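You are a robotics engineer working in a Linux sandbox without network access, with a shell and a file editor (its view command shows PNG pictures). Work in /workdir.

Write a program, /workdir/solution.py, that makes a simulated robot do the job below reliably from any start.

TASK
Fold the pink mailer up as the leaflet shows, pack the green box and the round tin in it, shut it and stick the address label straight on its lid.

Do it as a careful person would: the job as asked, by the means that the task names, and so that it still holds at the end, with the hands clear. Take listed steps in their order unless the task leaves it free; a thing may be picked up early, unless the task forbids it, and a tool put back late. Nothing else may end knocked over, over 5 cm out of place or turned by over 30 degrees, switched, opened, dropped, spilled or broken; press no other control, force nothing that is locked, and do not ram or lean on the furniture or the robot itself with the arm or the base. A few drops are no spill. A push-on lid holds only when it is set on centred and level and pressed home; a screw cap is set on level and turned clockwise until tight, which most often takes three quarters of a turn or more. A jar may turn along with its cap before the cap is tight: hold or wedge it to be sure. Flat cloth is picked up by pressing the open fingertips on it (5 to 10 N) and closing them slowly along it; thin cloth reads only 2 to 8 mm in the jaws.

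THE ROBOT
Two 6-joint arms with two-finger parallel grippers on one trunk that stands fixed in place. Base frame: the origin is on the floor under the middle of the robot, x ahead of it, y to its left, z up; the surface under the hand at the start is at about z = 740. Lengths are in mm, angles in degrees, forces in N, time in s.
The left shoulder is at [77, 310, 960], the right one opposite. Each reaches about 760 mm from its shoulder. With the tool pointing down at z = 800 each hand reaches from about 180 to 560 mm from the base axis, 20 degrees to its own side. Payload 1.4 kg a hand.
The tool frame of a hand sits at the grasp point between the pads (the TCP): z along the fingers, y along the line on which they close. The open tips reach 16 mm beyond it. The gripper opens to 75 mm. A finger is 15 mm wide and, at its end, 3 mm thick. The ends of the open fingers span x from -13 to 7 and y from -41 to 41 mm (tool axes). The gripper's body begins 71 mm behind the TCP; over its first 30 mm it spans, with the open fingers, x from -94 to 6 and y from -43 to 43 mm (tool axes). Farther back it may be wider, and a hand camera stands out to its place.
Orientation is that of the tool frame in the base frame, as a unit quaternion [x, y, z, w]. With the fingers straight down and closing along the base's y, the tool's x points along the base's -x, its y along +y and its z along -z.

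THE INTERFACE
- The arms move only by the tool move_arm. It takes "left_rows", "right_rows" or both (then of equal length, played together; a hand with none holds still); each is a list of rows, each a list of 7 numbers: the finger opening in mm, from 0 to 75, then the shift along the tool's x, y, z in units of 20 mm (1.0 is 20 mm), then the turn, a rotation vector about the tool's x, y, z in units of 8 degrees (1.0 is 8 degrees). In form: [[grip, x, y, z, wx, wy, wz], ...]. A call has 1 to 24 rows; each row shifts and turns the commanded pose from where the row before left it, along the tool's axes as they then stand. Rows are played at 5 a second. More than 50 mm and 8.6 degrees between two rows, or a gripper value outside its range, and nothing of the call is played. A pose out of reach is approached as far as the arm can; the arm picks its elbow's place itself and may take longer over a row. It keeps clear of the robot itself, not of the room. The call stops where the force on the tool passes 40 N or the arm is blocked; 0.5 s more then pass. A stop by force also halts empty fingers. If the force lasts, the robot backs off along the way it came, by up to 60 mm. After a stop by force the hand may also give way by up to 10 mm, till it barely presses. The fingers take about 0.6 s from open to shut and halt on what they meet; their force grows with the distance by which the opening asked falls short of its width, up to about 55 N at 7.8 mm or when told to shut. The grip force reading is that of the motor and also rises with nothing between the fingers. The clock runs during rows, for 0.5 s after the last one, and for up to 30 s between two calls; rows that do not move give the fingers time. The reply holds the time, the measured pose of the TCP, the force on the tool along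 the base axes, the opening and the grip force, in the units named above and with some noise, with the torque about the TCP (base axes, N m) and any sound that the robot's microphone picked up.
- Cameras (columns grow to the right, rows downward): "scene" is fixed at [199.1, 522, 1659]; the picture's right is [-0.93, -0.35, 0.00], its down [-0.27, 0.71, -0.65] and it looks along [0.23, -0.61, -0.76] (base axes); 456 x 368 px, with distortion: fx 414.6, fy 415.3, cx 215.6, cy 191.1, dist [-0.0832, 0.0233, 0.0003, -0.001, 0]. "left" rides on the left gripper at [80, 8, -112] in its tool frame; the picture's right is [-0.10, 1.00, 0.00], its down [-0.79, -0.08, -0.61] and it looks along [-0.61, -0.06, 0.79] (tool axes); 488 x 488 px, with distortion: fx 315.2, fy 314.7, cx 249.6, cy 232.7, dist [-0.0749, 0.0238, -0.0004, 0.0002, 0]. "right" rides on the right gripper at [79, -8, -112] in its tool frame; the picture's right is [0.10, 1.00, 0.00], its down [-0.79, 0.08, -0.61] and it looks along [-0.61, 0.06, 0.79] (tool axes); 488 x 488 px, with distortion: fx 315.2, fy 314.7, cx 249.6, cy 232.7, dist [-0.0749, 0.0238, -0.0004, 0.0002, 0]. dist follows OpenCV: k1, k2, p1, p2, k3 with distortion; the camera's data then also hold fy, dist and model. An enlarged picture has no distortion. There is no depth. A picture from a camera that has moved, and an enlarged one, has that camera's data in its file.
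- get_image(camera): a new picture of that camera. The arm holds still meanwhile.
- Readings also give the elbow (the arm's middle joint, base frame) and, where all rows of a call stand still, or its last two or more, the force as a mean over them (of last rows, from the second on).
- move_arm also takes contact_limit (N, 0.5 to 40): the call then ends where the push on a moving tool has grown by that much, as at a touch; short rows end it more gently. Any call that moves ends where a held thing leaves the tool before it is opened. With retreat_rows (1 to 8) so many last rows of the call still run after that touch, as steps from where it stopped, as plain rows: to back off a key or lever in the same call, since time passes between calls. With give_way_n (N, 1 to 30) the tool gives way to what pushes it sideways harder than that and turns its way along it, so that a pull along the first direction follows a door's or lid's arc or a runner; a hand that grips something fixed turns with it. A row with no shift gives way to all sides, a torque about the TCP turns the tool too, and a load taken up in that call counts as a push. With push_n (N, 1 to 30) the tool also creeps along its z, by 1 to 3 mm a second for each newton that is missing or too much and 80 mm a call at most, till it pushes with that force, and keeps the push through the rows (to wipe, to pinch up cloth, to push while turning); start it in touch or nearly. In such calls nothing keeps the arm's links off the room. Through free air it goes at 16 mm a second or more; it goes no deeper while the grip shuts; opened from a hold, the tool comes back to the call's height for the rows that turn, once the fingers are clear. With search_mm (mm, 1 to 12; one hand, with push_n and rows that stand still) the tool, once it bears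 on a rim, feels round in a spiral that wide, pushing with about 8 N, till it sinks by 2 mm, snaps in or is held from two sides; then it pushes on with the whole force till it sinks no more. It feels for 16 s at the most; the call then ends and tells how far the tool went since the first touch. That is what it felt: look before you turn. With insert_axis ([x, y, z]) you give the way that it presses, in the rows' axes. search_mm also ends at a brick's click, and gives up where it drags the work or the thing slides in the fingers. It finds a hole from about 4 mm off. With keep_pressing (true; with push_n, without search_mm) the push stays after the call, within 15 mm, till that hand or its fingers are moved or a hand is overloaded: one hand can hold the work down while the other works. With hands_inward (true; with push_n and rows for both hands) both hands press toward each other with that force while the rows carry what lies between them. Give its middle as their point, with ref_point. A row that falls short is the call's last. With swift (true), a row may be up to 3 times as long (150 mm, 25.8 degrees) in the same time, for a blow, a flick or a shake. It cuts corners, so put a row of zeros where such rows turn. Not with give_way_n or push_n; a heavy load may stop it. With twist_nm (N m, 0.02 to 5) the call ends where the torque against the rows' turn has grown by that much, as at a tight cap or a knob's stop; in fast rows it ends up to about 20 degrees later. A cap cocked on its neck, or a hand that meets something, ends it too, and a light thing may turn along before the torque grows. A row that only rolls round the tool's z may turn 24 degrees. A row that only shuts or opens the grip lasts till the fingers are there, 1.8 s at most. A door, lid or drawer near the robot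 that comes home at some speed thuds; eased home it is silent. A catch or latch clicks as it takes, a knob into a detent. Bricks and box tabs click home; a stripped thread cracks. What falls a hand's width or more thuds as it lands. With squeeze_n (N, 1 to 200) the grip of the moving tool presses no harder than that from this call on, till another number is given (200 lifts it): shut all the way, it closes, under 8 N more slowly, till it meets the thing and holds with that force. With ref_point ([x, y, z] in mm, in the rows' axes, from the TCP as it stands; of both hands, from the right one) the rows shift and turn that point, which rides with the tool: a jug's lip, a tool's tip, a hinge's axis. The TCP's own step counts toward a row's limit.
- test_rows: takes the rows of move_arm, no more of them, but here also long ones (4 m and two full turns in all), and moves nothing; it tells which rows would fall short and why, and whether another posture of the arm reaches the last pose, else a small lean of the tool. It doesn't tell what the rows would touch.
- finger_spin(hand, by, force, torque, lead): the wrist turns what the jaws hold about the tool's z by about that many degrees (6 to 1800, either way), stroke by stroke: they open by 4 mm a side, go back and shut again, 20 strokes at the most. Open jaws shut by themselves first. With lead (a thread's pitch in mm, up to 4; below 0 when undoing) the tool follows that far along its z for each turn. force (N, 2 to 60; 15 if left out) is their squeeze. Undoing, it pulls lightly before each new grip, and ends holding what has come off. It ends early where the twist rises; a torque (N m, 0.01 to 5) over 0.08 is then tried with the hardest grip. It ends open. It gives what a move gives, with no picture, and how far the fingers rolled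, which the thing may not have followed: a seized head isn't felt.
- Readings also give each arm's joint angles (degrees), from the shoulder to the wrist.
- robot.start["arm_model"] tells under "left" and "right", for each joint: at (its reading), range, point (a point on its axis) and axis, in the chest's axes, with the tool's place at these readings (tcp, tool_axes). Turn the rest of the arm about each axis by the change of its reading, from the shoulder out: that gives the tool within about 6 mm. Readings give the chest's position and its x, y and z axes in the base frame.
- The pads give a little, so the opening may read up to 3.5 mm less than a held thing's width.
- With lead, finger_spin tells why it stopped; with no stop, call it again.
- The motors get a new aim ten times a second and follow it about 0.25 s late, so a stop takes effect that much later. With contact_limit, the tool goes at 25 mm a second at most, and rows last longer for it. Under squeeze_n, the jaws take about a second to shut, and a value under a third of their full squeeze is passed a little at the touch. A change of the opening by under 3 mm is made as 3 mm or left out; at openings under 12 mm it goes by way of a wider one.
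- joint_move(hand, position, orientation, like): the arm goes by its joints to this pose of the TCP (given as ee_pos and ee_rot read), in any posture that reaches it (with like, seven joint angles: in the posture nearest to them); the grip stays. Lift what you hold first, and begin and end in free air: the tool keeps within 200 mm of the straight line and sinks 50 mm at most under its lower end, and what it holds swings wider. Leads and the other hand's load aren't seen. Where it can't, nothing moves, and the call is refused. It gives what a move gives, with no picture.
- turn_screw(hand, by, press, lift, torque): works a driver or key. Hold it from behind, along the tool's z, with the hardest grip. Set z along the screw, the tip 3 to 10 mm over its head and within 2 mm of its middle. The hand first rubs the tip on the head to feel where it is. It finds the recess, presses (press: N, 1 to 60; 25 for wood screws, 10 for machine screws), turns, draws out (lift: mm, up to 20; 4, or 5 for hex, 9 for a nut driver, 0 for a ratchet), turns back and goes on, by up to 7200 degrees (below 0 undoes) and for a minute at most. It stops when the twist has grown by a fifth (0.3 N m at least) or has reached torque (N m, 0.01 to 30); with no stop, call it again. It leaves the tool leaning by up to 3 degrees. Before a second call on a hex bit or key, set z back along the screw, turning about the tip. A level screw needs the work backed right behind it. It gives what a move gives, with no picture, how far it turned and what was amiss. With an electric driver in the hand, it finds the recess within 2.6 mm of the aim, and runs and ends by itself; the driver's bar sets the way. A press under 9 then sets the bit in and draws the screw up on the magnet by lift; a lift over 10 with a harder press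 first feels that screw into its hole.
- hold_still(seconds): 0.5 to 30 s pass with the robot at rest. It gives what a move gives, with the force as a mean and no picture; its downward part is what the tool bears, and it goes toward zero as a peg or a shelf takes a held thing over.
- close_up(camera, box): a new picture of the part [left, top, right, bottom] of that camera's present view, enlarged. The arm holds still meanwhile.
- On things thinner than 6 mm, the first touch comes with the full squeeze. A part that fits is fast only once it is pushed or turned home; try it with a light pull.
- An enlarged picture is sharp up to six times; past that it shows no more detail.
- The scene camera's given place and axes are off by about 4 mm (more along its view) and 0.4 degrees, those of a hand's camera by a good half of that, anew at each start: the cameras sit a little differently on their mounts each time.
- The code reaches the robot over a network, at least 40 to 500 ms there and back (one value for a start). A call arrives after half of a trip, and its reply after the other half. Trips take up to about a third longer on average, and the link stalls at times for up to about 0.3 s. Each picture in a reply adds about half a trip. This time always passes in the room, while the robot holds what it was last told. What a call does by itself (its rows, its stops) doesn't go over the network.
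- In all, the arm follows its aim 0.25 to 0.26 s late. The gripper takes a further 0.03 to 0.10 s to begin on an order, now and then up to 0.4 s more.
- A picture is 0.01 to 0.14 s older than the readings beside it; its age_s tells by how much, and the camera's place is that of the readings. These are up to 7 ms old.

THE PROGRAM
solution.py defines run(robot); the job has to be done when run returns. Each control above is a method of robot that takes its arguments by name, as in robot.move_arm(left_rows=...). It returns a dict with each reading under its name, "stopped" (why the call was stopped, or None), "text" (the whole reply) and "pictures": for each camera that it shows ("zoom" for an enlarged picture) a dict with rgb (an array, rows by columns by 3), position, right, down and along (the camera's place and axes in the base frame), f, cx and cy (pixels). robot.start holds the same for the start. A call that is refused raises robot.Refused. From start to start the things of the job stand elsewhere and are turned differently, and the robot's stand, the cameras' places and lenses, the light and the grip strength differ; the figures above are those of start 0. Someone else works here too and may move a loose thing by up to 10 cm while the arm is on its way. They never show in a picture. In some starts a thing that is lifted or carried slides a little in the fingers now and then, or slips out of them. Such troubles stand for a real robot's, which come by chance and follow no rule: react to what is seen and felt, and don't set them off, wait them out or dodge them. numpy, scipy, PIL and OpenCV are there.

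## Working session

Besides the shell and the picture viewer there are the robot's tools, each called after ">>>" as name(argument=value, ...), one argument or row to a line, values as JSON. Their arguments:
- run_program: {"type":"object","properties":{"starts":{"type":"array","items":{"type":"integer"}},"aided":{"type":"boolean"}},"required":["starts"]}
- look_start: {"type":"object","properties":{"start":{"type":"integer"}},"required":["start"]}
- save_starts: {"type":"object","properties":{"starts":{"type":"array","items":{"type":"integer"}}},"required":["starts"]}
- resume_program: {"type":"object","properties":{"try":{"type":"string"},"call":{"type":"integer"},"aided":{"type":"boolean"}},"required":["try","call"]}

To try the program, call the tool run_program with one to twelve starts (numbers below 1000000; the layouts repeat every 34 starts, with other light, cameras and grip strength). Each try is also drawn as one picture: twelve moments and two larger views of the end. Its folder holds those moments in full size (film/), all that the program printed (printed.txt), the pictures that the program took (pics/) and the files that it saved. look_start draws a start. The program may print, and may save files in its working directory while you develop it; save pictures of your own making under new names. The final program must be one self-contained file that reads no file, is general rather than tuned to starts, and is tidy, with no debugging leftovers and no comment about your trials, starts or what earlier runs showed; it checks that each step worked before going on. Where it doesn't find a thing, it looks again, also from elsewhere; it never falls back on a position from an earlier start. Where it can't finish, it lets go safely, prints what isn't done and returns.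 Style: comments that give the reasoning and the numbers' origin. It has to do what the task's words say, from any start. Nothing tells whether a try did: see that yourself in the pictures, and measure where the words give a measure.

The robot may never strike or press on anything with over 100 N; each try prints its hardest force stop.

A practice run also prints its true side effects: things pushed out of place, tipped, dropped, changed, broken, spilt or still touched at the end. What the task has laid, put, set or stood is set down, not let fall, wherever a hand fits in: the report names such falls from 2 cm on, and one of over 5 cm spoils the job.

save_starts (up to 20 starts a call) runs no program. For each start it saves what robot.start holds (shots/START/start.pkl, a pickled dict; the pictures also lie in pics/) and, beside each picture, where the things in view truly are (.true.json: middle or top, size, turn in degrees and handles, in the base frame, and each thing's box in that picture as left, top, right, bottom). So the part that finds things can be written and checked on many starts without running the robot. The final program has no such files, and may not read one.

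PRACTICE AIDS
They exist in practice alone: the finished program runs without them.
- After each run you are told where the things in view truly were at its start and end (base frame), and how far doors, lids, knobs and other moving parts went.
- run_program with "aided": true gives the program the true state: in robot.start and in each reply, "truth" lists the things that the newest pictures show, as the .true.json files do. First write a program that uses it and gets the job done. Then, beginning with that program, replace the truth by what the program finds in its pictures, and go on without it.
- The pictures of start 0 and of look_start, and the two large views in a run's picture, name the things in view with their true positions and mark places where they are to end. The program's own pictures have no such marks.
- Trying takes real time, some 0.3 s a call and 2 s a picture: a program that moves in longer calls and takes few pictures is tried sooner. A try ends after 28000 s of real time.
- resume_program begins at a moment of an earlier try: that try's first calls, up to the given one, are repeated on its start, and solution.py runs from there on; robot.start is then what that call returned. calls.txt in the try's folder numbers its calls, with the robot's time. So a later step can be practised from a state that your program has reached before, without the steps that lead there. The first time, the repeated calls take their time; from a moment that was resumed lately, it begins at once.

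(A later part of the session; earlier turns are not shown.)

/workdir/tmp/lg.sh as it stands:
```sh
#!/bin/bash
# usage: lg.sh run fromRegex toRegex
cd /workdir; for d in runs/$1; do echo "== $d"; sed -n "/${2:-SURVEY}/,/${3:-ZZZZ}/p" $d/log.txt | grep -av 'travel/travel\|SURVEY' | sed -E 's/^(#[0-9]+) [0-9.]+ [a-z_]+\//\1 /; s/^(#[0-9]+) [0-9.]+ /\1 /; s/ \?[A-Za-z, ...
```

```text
truly, at the start (base frame, mm): pink mailer middle [338.0, -79.0, 741.0], turned -88.0 degrees; green box middle [502.0, 187.0, 749.0], turned -137.0 degrees; pink mailer inside top [342.0, -79.0, 743.0], turned -88.0 degrees; round tin middle [325.0, 218.0, 748.0], turned -100.0 degrees; address label middle [443.0, -295.0, 815.0], turned -103.0 degrees; pink mailer left inner wall middle [331.0, 102.0, 741.0], turned to 0.0 degrees (shut 90.0, open 0.0); pink mailer left wall top middle [332.0, 70.0, 741.0], turned to 0.0 degrees (shut 90.0, open 0.0); pink mailer left outer wall middle [333.0, 38.0, 741.0], turned to -0.0 degrees (shut 90.0, open 0.0); pink mailer right front ear middle [260.0, -191.0, 741.0], turned to -0.0 degrees (shut 90.0, open 0.0); pink mailer right outer wall middle [342.0, -197.0, 741.0], turned to -0.0 degrees (shut 90.0, open 0.0); pink mailer left front ear middle [252.0, 26.0, 741.0], turned to -0.0 degrees (shut 90.0, open 0.0); pink mailer right wall top middle [343.0, -229.0, 741.0], turned to 0.0 degrees (shut 90.0, open 0.0); pink mailer left back ear middle [415.0, 32.0, 741.0], turned to 0.0 degrees (shut 90.0, open 0.0); pink mailer front wall middle [255.0, -82.0, 741.0], turned to 0.0 degrees (shut 90.0, open 0.0); pink mailer right inner wall middle [344.0, -261.0, 741.0], turned to 0.0 degrees (shut 90.0, open 0.0); pink mailer right back ear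 middle [423.0, -185.0, 741.0], turned to 0.0 degrees (shut 90.0, open 0.0)
truly, at the end (base frame, mm): pink mailer middle [371.0, -65.0, 741.0], turned -97.0 degrees; green box middle [502.0, 187.0, 749.0], turned -137.0 degrees; pink mailer inside top [375.0, -65.0, 743.0], turned -97.0 degrees; round tin middle [325.0, 218.0, 748.0], turned -100.0 degrees; address label middle [443.0, -295.0, 815.0], turned -103.0 degrees; pink mailer tuck flap middle [429.0, -73.0, 930.0], turned to 1.0 degrees (shut 90.0, open 0.0); pink mailer left lid wing middle [431.0, 24.0, 853.0], turned to 25.5 degrees (shut 90.0, open 0.0); pink mailer right lid wing middle [416.0, -170.0, 853.0], turned to -1.2 degrees (shut 90.0, open 0.0); pink mailer left inner wall middle [391.0, 91.0, 801.0], turned to 2.2 degrees (shut 90.0, open 0.0); pink mailer right wall top middle [360.0, -149.0, 800.0], turned to 80.5 degrees (shut 90.0, open 0.0); pink mailer lid middle [428.0, -72.0, 852.0], turned to 0.1 degrees (shut 90.0, open 0.0); pink mailer left front ear middle [352.0, 23.0, 770.0], turned to 91.7 degrees (shut 90.0, open 0.0); pink mailer right outer wall middle [360.0, -153.0, 771.0], turned to 89.6 degrees (shut 90.0, open 0.0); pink mailer left wall top middle [389.0, 74.0, 775.0], turned to 24.6 degrees (shut 90.0, open 0.0); pink mailer right inner wall middle [361.0, -146.0, 772.0], turned to 98.7 degrees (shut 90.0, open 0.0); label feeder middle [485.0, -305.0, 777.0], turned -103.0 degrees
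truly, parts that move: pink mailer left inner wall turns from 90 (shut) to 0 (open) degrees: 0 at the start, 0 to 3 on the way, 2.2 at the end; pink mailer left wall top turns from 90 (shut) to 0 (open) degrees: 0 at the start, 0 to 28.2 on the way, 24.6 at the end; pink mailer left outer wall turns from 90 (shut) to 0 (open) degrees: -0 at the start, -0.7 to 69.2 on the way, 31.2 at the end; pink mailer right front ear turns from 90 (shut) to 0 (open) degrees: -0 at the start, -13.2 to 152.1 on the way, 89.5 at the end; pink mailer right outer wall turns from 90 (shut) to 0 (open) degrees: -0 at the start, -5.3 to 90.8 on the way, 89.6 at the end; pink mailer left front ear turns from 90 (shut) to 0 (open) degrees: -0 at the start, -13.2 to 156.1 on the way, 91.7 at the end; pink mailer right wall top turns from 90 (shut) to 0 (open) degrees: 0 at the start, -0.3 to 92.3 on the way, 80.5 at the end; pink mailer left back ear turns from 90 (shut) to 0 (open) degrees: 0 at the start, -1.6 to 146.9 on the way, 86.1 at the end
bending the left flap: the side flap is not in the jaws
bending the left flap: the side flap is not in the jaws
FAILED bending the left flap

start 303: the program ran to its end; ended at 699 s after 428 calls; force stops 0; side effects: none; picture: runs/105_start303/film.png
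truly, at the start (base frame, mm): pink mailer middle [222.0, 97.0, 741.0], turned -88.0 degrees; green box middle [359.0, 336.0, 749.0], turned 109.0 degrees; pink mailer inside top [226.0, 97.0, 743.0], turned -88.0 degrees; round tin middle [505.0, 323.0, 748.0], turned -96.0 degrees; address label middle [429.0, -215.0, 815.0], turned -70.0 degrees; pink mailer right back ear middle [307.0, -8.0, 741.0], turned to 0.0 degrees (shut 90.0, open 0.0); pink mailer right outer wall middle [226.0, -20.0, 741.0], turned to -0.0 degrees (shut 90.0, open 0.0); pink mailer right wall top middle [227.0, -53.0, 741.0], turned to 0.0 degrees (shut 90.0, open 0.0); pink mailer right inner wall middle [228.0, -84.0, 741.0], turned to 0.0 degrees (shut 90.0, open 0.0); pink mailer back wall middle [305.0, 100.0, 741.0], turned to -0.0 degrees (shut 90.0, open 0.0); pink mailer right lid wing middle [390.0, 5.0, 741.0], turned to 0.0 degrees (shut 90.0, open 0.0); pink mailer lid middle [386.0, 103.0, 741.0], turned to -0.0 degrees (shut 90.0, open 0.0); pink mailer front wall middle [139.0, 94.0, 741.0], turned to 0.0 degrees (shut 90.0, open 0.0); pink mailer left back ear middle [299.0, 209.0, 741.0], turned to 0.0 degrees (shut 90.0, open 0.0); pink mailer left inner wall middle [215.0, 279.0, 741.0], turned to 0.0 degrees (shut 90.0, open 0.0); pink mailer left wall top middle [216.0, 247.0, 741.0], turned to 0.0 degrees (shut 90.0, open 0.0)
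truly, at the end (base frame, mm): address label middle [275.0, 52.0, 799.0], turned -107.0 degrees; pink mailer left wall top middle [304.0, 133.0, 800.0], turned to 81.9 degrees (shut 90.0, open 0.0); pink mailer right wall top middle [252.0, -29.0, 800.0], turned to 80.9 degrees (shut 90.0, open 0.0); pink mailer left lid wing middle [302.0, 125.0, 776.0], turned to 90.3 degrees (shut 90.0, open 0.0); pink mailer left outer wall middle [305.0, 136.0, 771.0], turned to 89.6 degrees (shut 90.0, open 0.0); pink mailer left inner wall middle [303.0, 129.0, 772.0], turned to 97.3 degrees (shut 90.0, open 0.0); label feeder middle [470.0, -201.0, 777.0], turned -70.0 degrees; pink mailer right outer wall middle [251.0, -32.0, 771.0], turned to 89.6 degrees (shut 90.0, open 0.0); pink mailer lid middle [278.0, 52.0, 797.0], turned to 91.2 degrees (shut 90.0, open 0.0); pink mailer right inner wall middle [253.0, -26.0, 772.0], turned to 98.3 degrees (shut 90.0, open 0.0); pink mailer back wall middle [329.0, 36.0, 771.0], turned to 91.3 degrees (shut 90.0, open 0.0); pink mailer tuck flap middle [229.0, 68.0, 769.0], turned to 88.4 degrees (shut 90.0, open 0.0); pink mailer front wall middle [226.0, 69.0, 770.0], turned to 89.1 degrees (shut 90.0, open 0.0); earth block middle [380.0, 458.0, 760.0], turned -90.0 degrees; mailer leaflet middle [694.0, -39.0, 873.0], turned -90.0 degrees; yellow bead middle [304.0, -610.0, 749.0], turned 90.0 degrees
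truly, parts that move: pink mailer right back ear turns from 90 (shut) to 0 (open) degrees: 0 at the start, -9.7 to 166.5 on the way, 89.5 at the end; pink mailer right outer wall turns from 90 (shut) to 0 (open) degrees: -0 at the start, -3.8 to 90.7 on the way, 89.6 at the end; pink mailer right wall top turns from 90 (shut) to 0 (open) degrees: 0 at the start, -2.4 to 96.6 on the way, 80.9 at the end; pink mailer right inner wall turns from 90 (shut) to 0 (open) degrees: 0 at the start, -2.1 to 110.2 on the way, 98.3 at the end; pink mailer back wall turns from 90 (shut) to 0 (open) degrees: -0 at the start, -0 to 91.3 on the way, 91.3 at the end; pink mailer right lid wing turns from 90 (shut) to 0 (open) degrees: 0 at the start, -0.5 to 158.3 on the way, 91.5 at the end; pink mailer lid turns from 90 (shut) to 0 (open) degrees: -0 at the start, -3.1 to 91.3 on the way, 91.2 at the end; pink mailer front wall turns from 90 (shut) to 0 (open) degrees: 0 at the start, 0 to 143.2 on the way, 89.1 at the end
```

```bash
cd /workdir; W=175 tmp/lg.sh '105*274' 'ck6' 'ZZZ' | head -50;  W=175 tmp/lg.sh '105*277' 'ck6' 'ZZZ' | head -22
```

```text
== runs/105_start274
#231 ===== ck6 @229 bending the left flap
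 PLAN [354.1 109.5 1.7] -> [354.1 109.5 1.7] cost 6 () 0.0s
#234 hold_front R4 at [-57.9 -45.5 37.6] d [-1.4 -0.5 0.3] r [-0.3 0.2 0.2] F [-1.3 -1.2 1.6] w 30.4 
#235 hold_front R5 at [-54.3 -44.8 37.5] d [0.9 0.2 0.1] r [-0.1 -0.1 -0.3] F [-1.9 -1.2 6 ] w 2.4 g 54 
#238 LOOK l sup 0.93 err [1 -1 1] {} moved [3 -1 0] true [357.2 108.5 1.2] tilt 0 F=88 B=89 Lfe=92 Lbe=97 Rfe=90 Ro=90 Rt=81 Ri=98 | 0.3s
#240 bend_side L3 at [-26.9 207.4 30.1] d [-0.9 -1.4 -1.8] r [0 0 -0.1] F [0.7 0.7 1.6] w 56.0 
#241 bend_side R2 at [-58.8 -45.1 68.1] d [0.8 -2 -2.3] r [-0.3 0.5 -0.3] F [-3.5 -0.8 -3.3] w 2.4 g 54 
#242 bend_side L4 at [-24.5 170.6 27.5] d [1.5 -0.1 -0.3] r [-0.1 0.1 0 ] F [2.3 5.3 -4 ] w 56.0 
#243 bend_side R6 at [-61.7 -43.2 37.6] d [-2.1 -0.1 0.2] r [-0.3 0.2 0.2] F [0.8 0.4 9.1] w 2.4 g 55 
#244 bend_side L8 at [-21.6 120.2 60.3] d [4.4 1.2 1.9] r [-0.1 -0.4 0.2] F [0.7 3.2 2.4] w 40.2 
#245 bend_side L1 at [-25.4 132.6 47.4] d [2.6 0.1 1.8] r [0.1 0 -0.2] F [-2.9 -3.2 2.5] w 14.3 
#246 grasp L4 at [-26 132.2 46.7] d [2 -0.3 1.2] r [-0.1 -0.3 -0.2] F [-0.4 -0.4 -0.3] w 2.4 g 33 
#247 bend_side L15 at [-25.6 106.6 66.1] d [2.4 18.3 2.2] r [4.2 0 0.4] F [-0.8 8.3 2.6] w 2.4 g 32 
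#248 bend_side L8 at [-50.6 140.4 122.9] d [1.8 -0.9 3.3] r [0.1 -0.1 -0.1] F [0.6 -1.6 -1.7] w 30.1 
#251 LOOK l sup 0.90 err [1 0 0] {} moved [-2 -1 -1] true [356.2 106.5 1.2] tilt 1 F=89 B=88 lid=-6 Lfe=92 Lbe=97 Lo=30 Rfe=90 Ro=90 Rt=81 Ri=98 | 0.2s
 PLAN [357.1 106.1 1.1] -> [357.1 106.1 1.1] cost 1 () 0.0s
#255 LOOK l sup 0.92 err [1 -1 0] {} moved [-1 0 0] true [356.2 106.5 1.2] tilt 1 F=89 B=88 lid=-6 Lfe=92 Lbe=97 Lo=30 Rfe=90 Ro=90 Rt=81 Ri=98 | 0.3s
 ! left hand out of reach, approached as far as the arm can: row 10 (row 10: the arm would meet the robot's body; short by 17.0 mm and 0.0 degrees)
 ! left hand out of reach, approached as far as the arm can: row 1 (row 1: the arm would meet the robot's body; short by 14.0 mm and 0.0 degrees)
 ! left hand out of reach, approached as far as the arm can: row 1 (row 1: the arm would meet the robot's body; short by 15.0 mm and 0.0 degrees)
 ! left hand out of reach, approached as far as the arm can: row 1 (row 1: the arm would meet the robot's body; short by 14.0 mm and 0.0 degrees)
 ! left hand out of reach, approached as far as the arm can: row 1 (row 1: the arm would meet the robot's body; short by 16.0 mm and 0.0 degrees)
 ! left hand out of reach, approached as far as the arm can: row 1 (row 1: the arm would meet the robot's body; short by 15.0 mm and 0.0 degrees)
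 ! left hand out of reach, approached as far as the arm can: row 1 (row 1: the arm would meet the robot's body; short by 13.0 mm and 0.0 degrees)
#262 bend_side L6 at [-56.8 212.7 86.1] d [-28.8 69.5 55 ] r [-0.4 0 0 ] F [-0.3 0.4 0.5] w 35.0 
#263 bend_side L1 at [-57.4 211.9 89.6] d [-29.4 68.6 58.4] r [-1.5 0.6 0.3] F [2.4 4.3 -3.3] w 14.0 
#264 grasp L4 at [-57 211 89.8] d [-29 67.7 58.7] r [-1.5 0.6 0.3] F [0.6 2 -0.1] w 0.0 
 PRINT bending the left flap: the side flap is not in the jaws
#265 let_go L7 at [-79 285.1 138.5] d [-25 75.3 56.4] r [0.5 -1 0.1] F [-0.4 -2 -1 ] w 36.0 
#266 let_go R8 at [-58.6 -94.6 112 ] d [0.2 0.7 0.2] r [0.6 -0.3 0 ] F [0.3 2.4 -1.7] w 35.7 
#270 LOOK l sup 0.88 err [1 2 0] {Lt: 6} moved [-1 1 0] true [356.2 106.5 1.2] tilt 0 tuck=1 Lt=28 Lw=17 Rfe=90 Rbe=90 Ro=90 Rt=81 Ri=98 | 0.8s
 PLAN [357 108.3 1.7] -> [357 108.3 1.7] cost 1 () 0.0s
#273 hold_front R4 at [-55.6 -43.3 37.6] d [0.9 1.7 0.3] r [0.2 -0.3 0.3] F [-3.1 -3 1.9] w 30.4 
#274 hold_front R5 at [-56.3 -47.3 35.7] d [-1 -2.3 -1.7] r [-0.4 0.6 -0.4] F [-0.4 0.2 4.1] w 2.4 g 54 
#277 LOOK l sup 0.85 err [1 0 0] {} moved [0 -3 0] true [357.2 105.5 1.2] tilt 1 F=89 B=88 lid=-5 Lfe=92 Lbe=97 Lo=30 Rfe=90 Ro=90 Rt=81 Ri=98 | 0.2s
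 ! left hand out of reach, approached as far as the arm can: row 6 (row 6: the arm would meet the robot's body; short by 14.0 mm and 0.0 degrees)
#279 bend_side L6 at [-77.9 217.3 84.7] d [-49.9 73.9 53.8] r [-0.9 4.8 -0.9] F [1.9 2.9 1.6] w 37.1 
#280 bend_side L1 at [-78 213.9 87.8] d [-50 70.5 56.9] r [-1.7 4.5 -0.8] F [-0.7 1.3 -1.5] w 14.0 
#281 grasp L4 at [-77 214.1 87.5] d [-49 70.7 56.6] r [-1.6 4.1 -0.6] F [0.4 1.9 -1.2] w 0.0 
 PRINT bending the left flap: the side flap is not in the jaws
#282 let_go L7 at [-92.6 286.2 135.5] d [-38.6 76.1 53.9] r [0.1 2.3 -1.2] F [-1.4 -2.7 0.2] w 36.0 
#283 let_go R8 at [-58 -98.7 112.9] d [-0.1 -2 1.1] r [0 -0.1 -0.3] F [1.3 1.6 -0.7] w 35.3 
#287 LOOK l sup 0.84 err [1 2 0] {} moved [-1 0 0] true [357.2 105.5 1.2] tilt 0 F=89 lid=-5 tuck=1 Lw=17 Rfe=90 Ro=90 Rt=81 Ri=98 | 0.8s
===== FAILED bending the left flap
 PRINT FAILED bending the left flap
== runs/105_start277
#227 ===== ck6 @225 bending the left flap
 PLAN [362.3 -54.1 -5.7] -> [362.3 -54.1 -5.7] cost 1 () 0.0s
#230 hold_front R4 at [-54.7 -44.3 37.8] d [1.8 0.7 0.4] r [-0.2 0.1 0 ] F [-1.9 -2.3 2.1] w 30.0 
#231 hold_front R5 at [-57 -46.8 35 ] d [-1.8 -1.8 -2.4] r [-0.5 0.9 -0.3] F [-1.2 0.1 4.6] w 2.6 g 51 
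#234 LOOK l sup 0.94 err [1 1 0] {} moved [-3 -1 0] true [358.9 -54.8 -6.2] tilt 0 F=89 B=90 tuck=1 Lfe=92 Lbe=86 Rfe=90 Ro=90 Rt=80 Ri=99 | 0.3s
#236 bend_side L3 at [-24 209.2 32.8] d [2 0.4 1 ] r [0 0.1 0.1] F [2.3 0.2 -1.4] w 56.4 
#237 bend_side R2 at [-54.2 -46 70.4] d [-1.4 -0.9 0 ] r [-0.2 0.4 0 ] F [-1.2 -0.6 -2.6] w 2.6 g 51 
#238 bend_side L4 at [-27.2 170.2 27.7] d [-1.2 -0.6 -0.1] r [0 0.3 -0.1] F [-0.1 1.3 1.6] w 56.4 
#239 bend_side R6 at [-58.2 -49.6 34.9] d [-5.4 -4.5 -2.5] r [-0.6 1.1 -0.3] F [2.1 2.2 6.9] w 2.6 g 51 
#240 bend_side L8 at [-23.9 119.7 59.9] d [2.1 0.7 1.5] r [0 -0.8 0 ] F [1.9 1.8 2.6] w 41.6 
#241 bend_side L1 at [-24.8 132.3 46.8] d [3.2 -0.2 1.2] r [0.2 -1 0.1] F [0 0.3 0.8] w 13.9 
#242 grasp L4 at [-25.5 133 45.7] d [2.5 0.5 0.2] r [0.2 -1 0.2] F [-0.1 0.4 0.4] w 2.3 g 30 
#243 bend_side L15 at [-28 101.3 66.2] d [0 13 2.3] r [2.1 0.1 0.1] F [-4 9.8 1 ] w 2.6 g 31 
#244 bend_side L8 at [-51.2 141.4 121.5] d [1.2 0.1 1.9] r [-0.2 -0.4 0.2] F [2.5 -1 -0.6] w 30.4 
#247 LOOK l sup 0.93 err [0 0 0] {} moved [-5 -4 0] true [354.9 -57.9 -6.2] tilt 0 F=90 B=88 lid=-1 Lfe=92 Lbe=86 Lo=31 Rfe=90 Ro=90 Rt=80 Ri=99 | 0.3s
 PLAN [355.3 -57.7 -6.4] -> [355.3 -57.7 -6.4] cost 3 () 0.0s
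#251 LOOK l sup 0.93 err [1 1 0] {} moved [0 0 0] true [354.9 -57.9 -6.2] tilt 0 F=90 B=88 lid=-1 Lfe=92 Lbe=86 Lo=31 Rfe=90 Ro=90 Rt=80 Ri=99 | 0.2s
#253 bend_side L6 at [-25.6 144.3 34.2] d [2.4 1.5 2.1] r [-0.1 -0.6 0.1] F [-1.9 2.6 3.6] w 37.3 
#254 bend_side L1 at [-25.5 142.1 36.1] d [2.5 -0.7 4.1] r [-0.4 -0.5 -0.3] F [-0.6 0.1 -0.8] w 14.5 
#255 grasp L4 at [-25.6 141.6 37.5] d [2.4 -1.2 5.5] r [-0.7 -0.6 -0.4] F [0.2 2.2 -0.1] w 0.0 
 PRINT bending the left flap: the side flap is not in the jaws
```

```bash
cd /workdir; W=175 tmp/lg.sh '105*287' 'ck6' 'ZZZ' | head -40;  W=175 tmp/lg.sh '105*299' 'ck6' 'ZZZ' | head -36
```

```text
== runs/105_start287
#326 ===== ck6 @324 bending the left flap
 PLAN [368.2 226.9 13.3] -> [370 107 -4] cost 7 () 1.2s
#330 hold_front R4 at [-56 -43.4 39 ] d [0.5 1.6 1.7] r [0.1 0 0.4] F [-5.2 -3.6 1.2] w 30.3 
#331 hold_front R5 at [-54.9 -47.1 34.5] d [0.4 -2.1 -2.9] r [-0.5 0 -0.4] F [-2.1 -1 5.4] w 2.7 g 51 
#332 shift R2 at [-55.9 -45.9 36.5] d [-0.7 -0.9 -2.9] r [-0.1 0.4 -0.2] F [-3.5 -2.7 -0.6] w 2.7 g 51 
#333 shift R9 at [-57 -46 37.1] d [-1.7 -1 -2.3] r [-0.1 0.5 0.2] F [0.8 1.5 0.6] w 2.7 g 51 
#334 carry R2 at [-57.5 -48.1 34.9] d [-2.3 -3.1 -2.4] r [-0.5 0.6 0 ] F [-0.2 0.3 5.9] w 2.7 g 50 
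#337 LOOK l sup 0.89 err [1 -1 1] {Lbe: 8, Rt: -10, Ri: 9} moved [-5 -1 0] true [365.4 106.4 -4.4] tilt 0 F=89 B=89 lid=1 tuck=1 Lfe=94 Lbe=94 Rfe=90 Ro=90 Rt=92 Ri=88 | 0.2s
#339 bend_side L3 at [-28.4 207.9 31.5] d [-2.4 -0.8 -0.4] r [-0.3 0 0.2] F [-1.4 -0.2 2.7] w 55.8 
#340 bend_side R2 at [-53.7 -44.2 69 ] d [-1.7 -1.1 -1.4] r [-0.2 0.7 -0.1] F [3.5 4.8 -2 ] w 2.7 g 51 
#341 bend_side L4 at [-25.2 171.6 28.3] d [0.8 0.8 0.5] r [0.1 -0.3 0.3] F [2 3.8 -1.4] w 55.8 
#342 bend_side R6 at [-53 -46.5 34.8] d [-1 -3.3 -2.6] r [-0.6 0.3 -0.3] F [0.8 -1.3 7.4] w 2.7 g 51 
#343 bend_side L8 at [-23.7 120.8 59.2] d [2.3 1.9 0.8] r [0.4 -0.7 0.2] F [0 3.6 1.4] w 41.1 
#344 bend_side L1 at [-27.9 132.3 45.7] d [0.1 -0.2 0.1] r [-0.1 -0.2 -0.1] F [0.2 1 -0.6] w 14.1 
#345 grasp L4 at [-28 132.6 45.4] d [0 0.1 -0.2] r [-0.2 -0.3 -0.1] F [0.9 -0.2 0.3] w 2.4 g 32 
#346 bend_side L15 at [-29.1 95.5 64.7] d [-1.1 7.2 0.8] r [2.1 0.6 -0.1] F [0.3 4.6 3.1] w 2.4 g 31 
#347 bend_side L8 at [-51.3 139.7 121.8] d [1.1 -1.6 2.2] r [-0.1 0 -0.1] F [4.7 0.5 -1.9] w 30.3 
#350 LOOK l sup 0.87 err [1 -1 0] {Lbe: 8, Rt: -10, Ri: 9} moved [1 -1 -1] true [367.4 104.5 -4.4] tilt 1 F=89 B=88 lid=-1 Lfe=94 Lbe=94 Lo=37 Rfe=90 Ro=90 Rt=92 Ri=88 | 0.3s
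#350 ===== ck7 @348 rolling the left wall
 PLAN [368.1 103.5 -4.8] -> [368.1 103.5 -4.8] cost 0 () 0.0s
#354 LOOK l sup 0.89 err [1 0 0] {Lbe: 8, Rt: -10, Ri: 9} moved [-1 1 0] true [367.4 104.5 -4.4] tilt 1 F=89 B=88 lid=-1 Lfe=94 Lbe=94 Lo=37 Rfe=90 Ro=90 Rt=92 Ri=88 | 1.6s
#356 roll_side L15 at [-6.2 99.7 58.1] d [13.8 28.9 -6.1] r [5.7 -2 3.6] F [-2.5 13.8 3.4] w 49.2 
 ! stopped in row 9 (left hand): the force on the tool passed its limit at 42 N 
#357 roll_side L9 at [2.1 95.8 74.1] d [22.1 21.8 60.1] r [5.4 -5.2 0.9] F [-0.2 0.7 4.1] w 33.9 stopped in row 9 (left hand): the force on the tool passed its limit at 42 N 
 PRINT rolling the left wall: stopped in row 9 (left hand): the force on the tool passed its limit at 42 N 
#358 let_go L7 at [-33.5 86.3 153.1] d [0.9 -2.1 -6.7] r [-1.4 0.2 0 ] F [1.1 0.4 -2 ] w 30.9 
#359 let_go R7 at [-50.2 -106.6 110.9] d [-1.9 0.5 -0.7] r [0.1 -0.4 0.7] F [3.5 3.5 -2.3] w 35.7 
#365 LOOK l sup 0.90 err [0 0 0] {Lw: 38, Rt: -9, Ri: 9} moved [14 -16 -4] true [382.6 87.6 -8.4] tilt 0 tuck=1 Lfe=95 Lt=4 Lw=71 Rfe=90 Ro=90 Rt=91 Ri=88 | 0.3s
 PLAN [383 88.1 -8.8] -> [383 88.1 -8.8] cost 1 () 0.0s
#368 hold_front R4 at [-55.3 -43.9 37.3] d [1.2 1.1 0 ] r [-0.1 0.2 -0.1] F [-1.2 -3.2 1.9] w 30.0 
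#369 hold_front R5 at [-54.9 -48 34.6] d [0.3 -3 -2.8] r [-0.4 0.4 -0.4] F [-0.1 -1.4 2.7] w 2.7 g 51 
#372 LOOK l sup 0.95 err [1 -1 0] {Rt: -9, Ri: 9} moved [-1 0 -1] true [381.6 87.6 -9.4] tilt 0 F=89 B=88 lid=-1 Lfe=95 Lbe=94 Lo=47 Lw=71 Rfe=90 Ro=90 Rt=91 Ri=88 | 0.5s
#374 roll_side L15 at [-9.7 96.2 58 ] d [10.3 25.4 -6.1] r [4.8 -1.4 3.2] F [-1.9 10.4 0.3] w 48.3 
 ! stopped in row 9 (left hand): the force on the tool passed its limit at 40 N 
#375 roll_side L9 at [-1.7 92.4 72.9] d [18.3 18.4 58.9] r [4.6 -4.6 1.3] F [-1.3 1.3 3 ] w 32.4 stopped in row 9 (left hand): the force on the tool passed its limit at 40 N 
 PRINT rolling the left wall: stopped in row 9 (left hand): the force on the tool passed its limit at 40 N 
#376 let_go L7 at [-36.8 85.2 152.9] d [0.6 -0.7 -6.2] r [-0.2 0.2 0.2] F [0.4 -0.1 -2 ] w 32.4 
#377 let_go R7 at [-49.1 -109.2 110.1] d [-1.3 -1.1 -0.5] r [-0.2 0.1 0.3] F [1.3 2.7 -1.3] w 35.7 
#383 LOOK l sup 0.90 err [1 0 0] {Lt: 6, Rt: -9, Ri: 9} moved [13 -16 -4] true [394.8 70.8 -13.4] tilt 0 tuck=1 Lfe=95 Lt=4 Lw=76 Rfe=90 Ro=90 Rt=91 Ri=88 | 0.2s
== runs/105_start299
#268 ===== ck6 @266 bending the left flap
 PLAN [342.1 203.9 15.2] -> [370 63 -1] cost 7 () 1.2s
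#271 hold_front R4 at [-56.5 -43.4 36.9] d [0.1 1.6 -0.4] r [0 0.2 -0.1] F [4.2 2 -0.9] w 30.0 
#272 hold_front R5 at [-55.5 -46.7 35.8] d [-0.3 -1.7 -1.6] r [-0.7 0.1 -0.4] F [-1.8 -0.5 5.6] w 2.6 g 53 
#273 shift R2 at [-54.4 -46.1 38.5] d [0.8 -1.1 -0.9] r [-0.2 0.1 -0.4] F [-0.9 -0.1 -0.7] w 2.6 g 53 
#274 shift R10 at [-53.2 -45.9 37.9] d [2 -0.9 -1.5] r [-0.4 0.3 -0.1] F [-0.5 1.7 0 ] w 2.6 g 53 
#275 carry R2 at [-54.8 -46 36.2] d [0.4 -1 -1.1] r [-0.7 0.3 -0.3] F [2.7 2.9 6.6] w 2.6 g 53 
#278 LOOK l sup 0.86 err [3 -2 1] {Rw: 7} moved [1 -2 0] true [370.5 60.7 -1.4] tilt 0 F=89 B=89 Lfe=90 Lbe=95 Rfe=90 Ro=90 Rt=82 Ri=97 | 0.3s
#280 bend_side L3 at [-23.8 208.8 29.4] d [2.2 0 -2.5] r [-0.1 0.2 0.4] F [0.5 0.1 1.7] w 55.7 
#281 bend_side R2 at [-58.9 -43.4 69.4] d [-0.2 -2.7 -0.9] r [-0.5 0.7 -0.1] F [0.9 1.1 -3.1] w 2.6 g 54 
#282 bend_side L4 at [-25.3 170.5 28.1] d [0.7 -0.3 0.2] r [-0.2 0.5 -0.1] F [0.6 1.2 -1.1] w 55.7 
#283 bend_side R6 at [-60.2 -42 36.4] d [-1.5 -1.3 -1 ] r [-0.4 0.3 -0.2] F [0.2 0.2 9.2] w 2.6 g 53 
#284 bend_side L8 at [-22.5 118.3 60.8] d [3.5 -0.7 2.4] r [0 0.1 0.2] F [-0.2 2.4 1.6] w 41.0 
#285 bend_side L1 at [-26.1 132 46.1] d [1.9 -0.5 0.5] r [0.3 0.1 0.1] F [0.5 0.4 2.6] w 14.1 
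#286 grasp L4 at [-26.7 132.4 45.4] d [1.3 -0.1 -0.2] r [0.3 -0.1 0 ] F [-0.7 0 0.1] w 2.5 g 32 
#287 bend_side L15 at [-27.5 90.8 64.9] d [0.5 2.5 1 ] r [1.4 -0.1 -0.1] F [-2.3 5.7 -0.5] w 2.5 g 32 
#288 bend_side L8 at [-51.6 140.7 122.1] d [0.8 -0.5 2.5] r [-0.1 0 0.2] F [0.3 -0.2 -1.8] w 29.7 
#291 LOOK l sup 0.85 err [3 -1 -1] {} moved [-5 1 0] true [368.5 59.7 -0.4] tilt 0 F=89 B=88 Lfe=90 Lbe=95 Lo=40 Rfe=90 Ro=90 Rt=82 Ri=97 | 0.3s
#291 ===== ck7 @289 rolling the left wall
 PLAN [371.7 58.6 -0.9] -> [371.7 58.6 -0.9] cost 0 () 0.0s
#295 LOOK l sup 0.87 err [3 -1 -1] {} moved [-3 1 1] true [368.5 59.7 -0.4] tilt 0 F=89 B=88 Lfe=90 Lbe=95 Lo=40 Rfe=90 Ro=90 Rt=82 Ri=97 | 0.2s
#297 roll_side L15 at [-4.8 97.1 57.4] d [15.2 26.3 -6.8] r [5.1 -1.5 4.1] F [-1.4 15.6 -0.7] w 49.2 
 ! stopped in row 9 (left hand): the force on the tool passed its limit at 41 N 
#298 roll_side L9 at [-0.6 95.4 71.5] d [19.4 21.4 57.5] r [6.3 -4.8 0.5] F [0.6 0.7 2.1] w 31.4 stopped in row 9 (left hand): the force on the tool passed its limit at 41 N 
 PRINT rolling the left wall: stopped in row 9 (left hand): the force on the tool passed its limit at 41 N 
#299 let_go L7 at [-25.4 95 146.3] d [11.2 7.8 -11.1] r [0.3 -1.7 2 ] F [4.1 3.1 -5.4] w 31.4 
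#300 let_go R7 at [-53.7 -103 111.2] d [-0.9 0.3 -1.8] r [-0.3 -0.2 0.5] F [2 1.8 -2.3] w 35.6 
#306 LOOK l sup 0.16 err [47 -113 77] {lid: 67, Lfe: -116, Lo: -11, Lt: -12, Lw: -42} moved [-105 72 -45] true [266.8 130.6 -46.4] tilt 58 F=91 B=88 lid=-1 tuck=1 Lfe=90 Lbe=9
#309 LOOK l sup 0.09 err [-17 -84 79] {lid: -5, Lo: -13, Lt: 19, Lw: -44} moved [-124 59 -38] true [247.9 117.4 -39.4] tilt 71 F=91 B=88 lid=-1 tuck=1 Lfe=90 Lbe=95 Lo=52 Lt=1
#312 LOOK l sup 0.10 err [-15 -110 57] {lid: -17, tuck: 29, Lfe: -40, Lbe: -135, Lo: -20, Lt: 19, Lw: -84} moved [-124 59 -38] true [247.9 117.4 -39.4] tilt 71 F=91 lid=-1 tuc
===== FAILED the mailer cannot be made out
 PRINT FAILED the mailer cannot be made out
```

```bash
cd /workdir; for d in runs/09[5-9]* runs/10*; do [ -f $d/log.txt ] || continue; awk -v n=$(basename $d) '/===== ck6/{f=1} /===== ck8/{f=0} f&&/LOOK/&&!l{l=1; match($0,/ B=[-0-9]+( lid=[-0-9]+)?/); b=substr($0,RSTART,RLENGTH); match($0,/Lw=[-0-9]+/); w=RSTART?substr($0,RSTART,RLENGTH):""} f&&/bend_side L15/&&!x{x=1; match($0,/ d \[[^]]*\]/); d1=substr($0,RSTART,RLENGTH)} f&&/roll_side L1[3-9]/&&!y{y=1; match($0,/ d \[[^]]*\]/); d2=substr($0,RSTART,RLENGTH)} END{if(l)print n,b,w,"bend",d1,"roll",d2}' $d/log.txt; done; cat src/b_shape.py | head -80
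```

```text
098_start218  B=88 lid=1  bend  d [-4.1 -2.3  1.8] roll  d [-2.1 -1.3  3.4]
099_start218  B=89 lid=1  bend  d [-5.7 25.  -3.3] roll  d [ 0.5 -0.8  4.7]
101_start252  B=88  bend  d [-0.2 -4.5  4.4] roll  d [-1.2 -3.5  4.4]
101_start264  B=88 lid=1  bend  d [-1.9 -3.5  1.8] roll  d [ 0.6 -1.   3.8]
101_start268  B=89 lid=1  bend  d [-1.7 -2.6  0.8] roll  d [-0.8 -0.7  3.9]
105_start274  B=89  bend  d [ 2.4 18.3  2.2] roll 
105_start277  B=90  bend  d [ 0.  13.   2.3] roll 
105_start287  B=89 lid=1  bend  d [-1.1  7.2  0.8] roll  d [13.8 28.9 -6.1]
105_start299  B=89  bend  d [0.5 2.5 1. ] roll  d [15.2 26.3 -6.8]
105_start303  B=89  bend  d [ 0.6 -1.2  1.6] roll  d [ 2.8 -2.   5.4]


def hand_spheres(opening):
    """The gripper as spheres (x, y, z, radius) in tool axes, from its given size and its outline."""
    out = []
    for z, back, thick in ((12, -7, 3), (4, -14, 4), (-6, -23, 5.5), (-18, -33, 8), (-30, -44, 12),
                           (-43, -58, 17), (-57, -90, 23)):
        r = max(thick / 2, 2.5)
        for x in np.linspace(6 - r, back + r, int((6 - back) / max(1.6 * r, 9)) + 1):
            out += [(x, s * (opening + thick) / 2, z, r) for s in (-1, 1)]
    out += [(x, y, -77, 11) for x in np.linspace(-84, -4, 5) for y in np.linspace(-33, 33, 4)]
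    out += [(-44, 0, z, 30) for z in (-105, -130, -155, -180)] + [(-84, 0, -97, 15)]
    out += [(x, 0, -122, 7) for x in (0, 15, 30, 45, 60)] + [(88, 0, -120, 17)]
    return np.array(out, float)


SHUT, SPREADING = hand_spheres(0), hand_spheres(1) - hand_spheres(0)
# The larger spheres by which the robot keeps the gripper off its own body, fitted to what test_rows refuses.
GUARD = np.array([(94, 0, -125, 14), (-40, 0, -142, 38)] + [(x, s * y, z, r) for s in (-1, 1) for x, y, z, r in (
    (-83, 42, -61, 28), (-7, 34, -53, 37), (-2, 35, -1, 19))], float)


def carried(spheres, p, R):
    """Spheres in tool axes, in the base frame."""
    centres = spheres[..., :3] @ inverse(R) + p[..., None, :]
    return np.concatenate([centres, np.broadcast_to(spheres[..., 3:], centres.shape[:-1] + (1,))], -1)


def hand_at(p, R, opening):
    return carried(SHUT + np.multiply.outer(opening, SPREADING), p, R)


def links_at(p, R, P, A):
    """Spheres of the wrist's motors, the forearm, the elbow and the upper arm, from what Arm.chain gives."""
    elbow, knuckle, axis = P[..., 2, :], P[..., 3, :], A[..., 3, :]
    wrist = p + R @ vec(-44, 0, -167)
    out, ridge = unit(P[..., 4, :] - wrist), unit(cross(knuckle - elbow, axis))
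    spheres = [(wrist + out * d, 34) for d in (50, 68)] + [(knuckle + axis * d, 34) for d in (-12, 12)]
    spheres += [((wrist + out * 55) * (1 - f) + (knuckle + out * 25) * f, 26) for f in (0.5, 0.9)]
    spheres += [((elbow + ridge * 45) * (1 - f) + knuckle * f, 36) for f in np.linspace(0.1, 0.85, 6)]
    spheres += [(elbow * (1 - f) + P[..., 1, :] * f, 48) for f in np.linspace(-0.15, 1, 6)]
    return np.stack([np.concatenate([c, np.full(c.shape[:-1] + (1,), r)], -1) for c, r in spheres], -2)


def arm_at(chain, opening):
    return np.concatenate([hand_at(chain[0], chain[1], opening), links_at(*chain)], -2)


def sphere_gap(a, b):
    squares = (a[..., :3] ** 2).sum(-1)[..., None] + (b[..., :3] ** 2).sum(-1)[..., None, :] - 2 * a[..., :3] @ inverse(b[..., :3])
    return (np.sqrt(squares.clip(0)) - a[..., :, None, 3] - b[..., None, :, 3]).min((-1, -2))


def corner_gap(beyond, spheres):
    """Least gap of spheres whose middles lie so far beyond each face of a square-edged body."""
    return (norm(np.maximum(beyond, 0)) + np.minimum(beyond.max(-1), 0) - spheres[..., 3]).min(-1)


def body_gap(chain):
    """An arm's gap to where the robot refuses to go: the stand's plate (x < 155, z from 800 to 857),
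    the post on its axis, and the arm's own shoulder."""
    spheres = np.concatenate([carried(GUARD, *chain[:2]), links_at(*chain)], -2)
    free = spheres[..., :-2, :]
    return np.min([corner_gap(np.abs(free[..., [0, 2]] - [0, 828.5]) - [155, 28.5], free),
                   (norm(spheres[..., :2]) - spheres[..., 3]).min(-1),
                   sphere_gap(spheres[..., :-14, :], spheres[..., -3:, :])], 0)


class Block:
    """A level box: its middle, the bearing of its first side, and its size."""

    def __init__(self, centre, yaw, size):
        self.centre, self.yaw, self.size = np.array(centre, float), yaw, np.array(size, float)

    def at(self, *offset):
        return self.centre + rz(self.yaw) @ offset

    def gap(self, spheres):
        return corner_gap(np.abs((spheres[..., :3] - self.centre) @ rz(self.yaw)) - self.size / 2, spheres)
```

```bash
cd /workdir; sed -n 1,75p src/c_model.py; W=175 tmp/lg.sh '105*281' 'ck5' 'ZZZ' | head -48
```

```text
# ---------------------------------------------------------------------------- the mailer
# Its own axes: u runs towards the lid, v to the left, z up, from the table under the base's middle.

CARD = 2.8  # thickness of the board


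class Panel:
    """A convex piece of the flat blank, hinged to its parent along a line through `hinge`."""

    def __init__(self, parent, hinge, out, outline):
        self.parent, self.hinge, self.out = parent, vec(*hinge, CARD / 2), vec(*out, 0)
        self.axis = cross(self.out, UP)
        corners = np.c_[outline, np.full(len(outline), CARD / 2)]
        if cross(corners, np.roll(corners, -1, 0))[:, 2].sum() < 0:
            corners = corners[::-1]
        sides = np.roll(corners, -1, 0) - corners
        self.corners, self.normals = corners, unit(cross(sides, UP))
        self.offsets = (corners * self.normals).sum(1)
        steps = [(k, (np.arange(n) + 0.5) / n) for k, n in enumerate(np.round(norm(sides) / 6).astype(int)) if n]
        self.rim = np.vstack([corners[k] + np.outer(f, sides[k]) for k, f in steps])
        self.rim_normals = np.vstack([np.tile(self.normals[k], (len(f), 1)) for k, f in steps])
        face = grid(np.arange(-108, 270, 18), np.arange(-207, 210, 18), [CARD / 2])
        self.face = face[self.beside(face) < -2]

    def beside(self, points):
        """How far points of the flat blank lie outside this panel."""
        return (points @ self.normals.T - self.offsets).max(-1)


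def blank():
    """The panels, measured on pictures of the flat blank."""
    def both(half):
        return half + [(u, -v) for u, v in half[::-1]]

    rounding = [(250 + 18.5 * cosd(a), 54 + 18.5 * sind(a)) for a in np.linspace(90, 0, 5)]
    panels = {
        "base": Panel(None, (0, 0), (1, 0), both([(-54, 88.3), (54, 88.3)])),
        "front": Panel("base", (-54, 0), (-1, 0), both([(-111.5, 85.3), (-54, 85.3)])),
        "back": Panel("base", (54, 0), (1, 0), both([(54, 85.3), (111.8, 85.3)])),
        "lid": Panel("back", (112, 0), (1, 0), both([(112, 77.5), (216, 77.5)])),
        "tuck": Panel("lid", (216, 0), (1, 0), both([(216, 72.5)] + rounding)),
    }
    ear = [(57, 85.3), (57, 131), (61, 135), (94.5, 135), (108.5, 110.3), (110.3, 85.3)]
    wing = [(114, 77.5), (119, 92), (126, 102), (136, 110.5), (159, 126), (193, 126), (209, 77.5)]
    for side, s in SIGN.items():
        for name, parent, crease, outline in (
                ("front ear", "front", 85, [(-u, v) for u, v in ear]),
                ("back ear", "back", 85, ear),
                ("wing", "lid", 77, wing),
                ("outer", "base", 88.3, [(-55.5, 88.3), (-55.5, 146.3), (55.5, 146.3), (55.5, 88.3)]),
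                ("top", side + " outer", 146.3, [(-51.2, 146.3), (-51, 153.1), (51, 153.1), (51.2, 146.3)]),
                ("inner", side + " top", 153.1, [(-51, 153.1), (-48.4, 209.4), (48.4, 209.4), (51, 153.1)])):
            panels[f"{side} {name}"] = Panel(parent, (0, s * crease), (0, s), [(u, s * v) for u, v in outline])
    for name, panel in panels.items():
        # A rim point is on a cut edge unless the panel's parent or child goes on from there.
        kin = [p for n, p in panels.items() if n == panel.parent or p.parent == name]
        panel.cut = np.min([p.beside(panel.rim + panel.rim_normals) for p in kin], 0) > 0
        panel.line = [name] + (panels[panel.parent].line if panel.parent else [])
    return panels


def padded(kind):
    """The panels' corners, normals or offsets in one array; those with fewer corners repeat some."""
    return np.array([getattr(panel, kind)[np.arange(12).clip(0, len(panel.corners) - 1)] for panel in PANELS.values()])


PANELS = blank()
CORNERS, NORMALS, OFFSETS = (padded(kind) for kind in ("corners", "normals", "offsets"))
RIM, RIM_NORMALS, CUT = (np.concatenate([getattr(panel, kind) for panel in PANELS.values()]) for kind in ("rim", "rim_normals", "cut"))
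OWNER = np.repeat(np.arange(len(PANELS)), [len(panel.rim) for panel in PANELS.values()])


class Mailer:
== runs/105_start281
#225 ===== ck5 @223 rolling wall
 PLAN [362 199.9 19.2] -> [362 199.9 19.2] cost 3 () 0.1s
#227 let_go L8 at [-57.3 97.5 113 ] d [-0.1 -0.8 1.2] r [0 -0.2 0.1] F [-1.2 -1.7 -2.5] w 36.4 
#230 LOOK l sup 0.87 err [0 1 0] {Rt: 11, Ri: -15} moved [0 0 0] true [362.1 199.5 18.8] tilt 0 Lfe=91 Lbe=101 Rfe=91 Rbe=87 Ro=44 Rt=9 Ri=11 Rw=13 | 0.5s
#232 hold_lid L4 at [105.8 62.2 113.7] d [0.6 0.2 0.4] r [-0.1 0 -0.1] F [2.6 1.1 0.5] w 60.1 
#233 hold_lid L3 at [67.4 61.4 120.2] d [-0.8 -0.6 -0.4] r [-0.2 0.3 0 ] F [0.7 -0.7 -1.5] w 2.2 g 56 
#234 roll_side L3 at [47.9 63.9 118.4] d [-1.9 1.9 -3 ] r [0.1 0.5 0.1] F [3.4 0.2 5.5] w 2.2 g 56 
#237 LOOK r sup 0.89 err [1 0 0] {} moved [-3 -1 0] true [359.1 199.5 18.8] tilt 0 F=84 B=90 lid=2 tuck=1 Lfe=90 Lbe=101 Rw=13 | 0.4s
#239 roll_side R15 at [-17.8 -114 46.7] d [2.2 -43.2 -17.5] r [-3.8 3.7 -3.3] F [-6.7 -18.1 1.9] w 49.3 
#240 roll_side R9 at [-17.3 -126.5 16.5] d [2.7 -52.5 2.5] r [-9.4 0.6 -2.2] F [1.5 -6.4 3 ] w 33.5 
#241 roll_side R4 at [-18.2 -115.1 17.6] d [-1.2 -30.1 1.6] r [-5.6 0.8 -1 ] F [-3.5 -6.6 2.6] w 0.0 
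#242 seat_tabs R2 at [-18.4 -122.8 30 ] d [-1.4 -37.8 2 ] r [-6.6 1.6 -1.3] F [7.6 1.4 1.5] w 21.6 
#243 seat_tabs R4 at [-18.3 -117.8 31.4] d [-1.3 -32.8 3.4] r [-5.8 1.6 -1.1] F [-0.7 -4 1.5] w 6.8 
#244 seat_tabs R7 at [-29.6 -124.5 3.9] d [-12.6 -39.5 -17.1] r [-6.8 3.8 -1.5] F [2.9 -0.6 5 ] w 6.8 
#245 seat_tabs R5 at [-33.2 -126.6 -1 ] d [-16.2 -41.6 -22 ] r [-7.5 4.9 -1.4] F [2.7 -3 19 ] w 6.8 
#246 seat_tabs R8 at [-30.2 -128.9 2.2] d [-13.2 -43.9 -13.8] r [-7.9 4 -1.3] F [0.2 -4 2.5] w 13.7 
#247 seat_tabs R3 at [-29.4 -129.2 22.7] d [-12.4 -44.2 -5.3] r [-7.9 3.9 -1.2] F [3.3 -2 -0.6] w 21.6 
#248 seat_tabs R4 at [-26.3 -120.8 26.3] d [-9.3 -35.8 -1.7] r [-6.7 3.1 -0.6] F [0.4 -3.3 1.3] w 6.8 
#249 seat_tabs R7 at [-31.9 -126.6 0.3] d [-14.9 -41.6 -20.7] r [-7.4 4.4 -1.3] F [2.7 -3.2 10 ] w 6.8 
#250 seat_tabs R5 at [-33.3 -126.2 -1 ] d [-16.3 -41.2 -22 ] r [-7.4 4.6 -1.3] F [3.4 -2.2 18.8] w 6.8 
#251 seat_tabs R8 at [-30 -129.2 1.5] d [-13 -44.2 -14.5] r [-8.1 4.1 -1.4] F [-7.6 -10.1 4.5] w 13.0 
#252 seat_tabs R3 at [-29.7 -128.7 23.5] d [-12.7 -43.7 -4.5] r [-7.9 3.8 -1.2] F [2.1 -3.3 1.5] w 21.2 
#253 seat_tabs R4 at [-27.3 -122.2 24.9] d [-10.3 -37.2 -3.1] r [-6.4 3.3 -1 ] F [-0.9 -4.8 1.6] w 8.3 
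#254 seat_tabs R7 at [-31.6 -127 0.7] d [-14.6 -42 -20.3] r [-7.5 4.7 -1.5] F [1.6 -3.9 10.1] w 8.3 
#255 seat_tabs R5 at [-33.9 -127.1 -1 ] d [-16.9 -42.1 -22 ] r [-7.5 5 -1.3] F [-2.3 -7.2 18.7] w 7.9 
#256 seat_tabs R8 at [-30.2 -129 2.2] d [-13.2 -44 -13.8] r [-7.9 4 -1.3] F [6.1 -1 1.6] w 12.6 
#257 roll_side R5 at [-21.8 -91.6 90 ] d [1.2 -6.6 0 ] r [-1.9 -0.5 -0.6] F [-0.7 -1.9 -2.4] w 26.3 
#258 let_go L9 at [50.4 118.8 193.6] d [-0.4 0.5 0.7] r [0.1 -0.3 0.2] F [-3.9 -2.3 -2.3] w 36.4 
#261 LOOK r sup 0.75 err [0 2 0] {Rfe: -90} moved [-11 25 -5] true [349.1 224.5 13.8] tilt 0 F=84 B=77 lid=16 tuck=1 Lfe=90 Lbe=101 Rfe=90 Ri=4 Rw=22 | 6.2s
 PLAN [348.9 226.1 14 ] -> [338 213 16] cost 3 () 1.7s
#264 hold_front L4 at [-61.4 45.2 37.1] d [-3.2 0.2 -0.1] r [-0.2 0.3 0 ] F [-0.2 0.6 3.2] w 30.2 
#265 hold_front L5 at [-55.3 45.7 37 ] d [0 0.7 -0.4] r [0.5 0.1 0 ] F [-1.5 -0.8 5.3] w 2.5 g 56 
#266 shift L2 at [-53.8 44.8 39.5] d [1.4 -0.2 0.1] r [0.1 0.1 -0.1] F [-0.1 -1.1 -1.4] w 2.5 g 56 
#267 shift L4 at [-52.1 46 39.8] d [3.2 1 0.5] r [0.1 -0.9 -0.2] F [0.8 0.9 -0.8] w 2.5 g 56 
#268 carry L2 at [-55.5 47.2 37.1] d [-0.2 2.2 -0.3] r [0.6 -0.1 0.2] F [-2.5 0.8 12.2] w 2.5 g 56 
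#269 let_go L8 at [-54.9 97.9 113.8] d [2.5 -0.6 2 ] r [0 -0.7 -0.3] F [-4.2 -2.3 -1.9] w 35.6 
#272 LOOK l sup 0.90 err [1 0 0] {Rfe: -90, Rt: -66, Ri: -7} moved [3 1 1] true [341.1 213.6 16.8] tilt 0 lid=16 tuck=1 Lfe=90 Lbe=101 Rfe=90 Rbe=87 Ro=23 Rt=63 Ri=4 Rw=22 | 1
#274 hold_lid L4 at [69.8 61.2 118.7] d [-1.8 -0.8 -1.1] r [-0.2 0.1 0.2] F [3.8 1.7 0 ] w 59.8 
#275 hold_lid L3 at [55.8 61.5 121.6] d [1.8 -0.5 0.2] r [0 -0.3 -0.1] F [2.7 -0.2 1.7] w 2.2 g 56 
#276 roll_side L3 at [54 62.9 120 ] d [4.2 0.9 -1.3] r [0.4 -1.1 0 ] F [2.7 0.1 5.6] w 2.2 g 56 
#279 LOOK r sup 0.83 err [1 1 0] {tuck: 5} moved [-10 -3 0] true [332.1 210.6 16.8] tilt 0 F=84 B=74 lid=20 Lfe=90 Lbe=101 Rw=22 | 2.6s
#281 roll_side R15 at [-23.6 -69.4 63.1] d [-3.6 1.4 -1 ] r [0.4 0.8 0.6] F [-1.7 -4.7 0.2] w 47.5 
#282 roll_side R9 at [-19.5 -72 37.8] d [0.5 2 23.8] r [0.3 -0.5 0.2] F [-1.3 -1.6 7.8] w 32.4 
#283 roll_side R5 at [-20.5 -74.8 86.1] d [-0.5 -5.5 -16.4] r [-1.2 0.6 -0.5] F [3.4 1.4 -1.6] w 43.6 
#284 let_go L9 at [57.9 118 193.8] d [-0.1 -0.1 1 ] r [-0.1 -0.1 -0.2] F [-6 -3.7 -2.3] w 36.0 
#287 LOOK r sup 0.84 err [-1 1 0] {Rt: -14, Ri: 21} moved [-11 16 -2] true [321.1 227.6 14.8] tilt 0 F=84 lid=16 Lfe=90 Lbe=100 Rfe=90 Ro=50 Rt=61 Ri=42 Rw=22 | 2.3s
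 PLAN [320.5 228.6 15.2] -> [334 217 16] cost 3 () 1.4s
```

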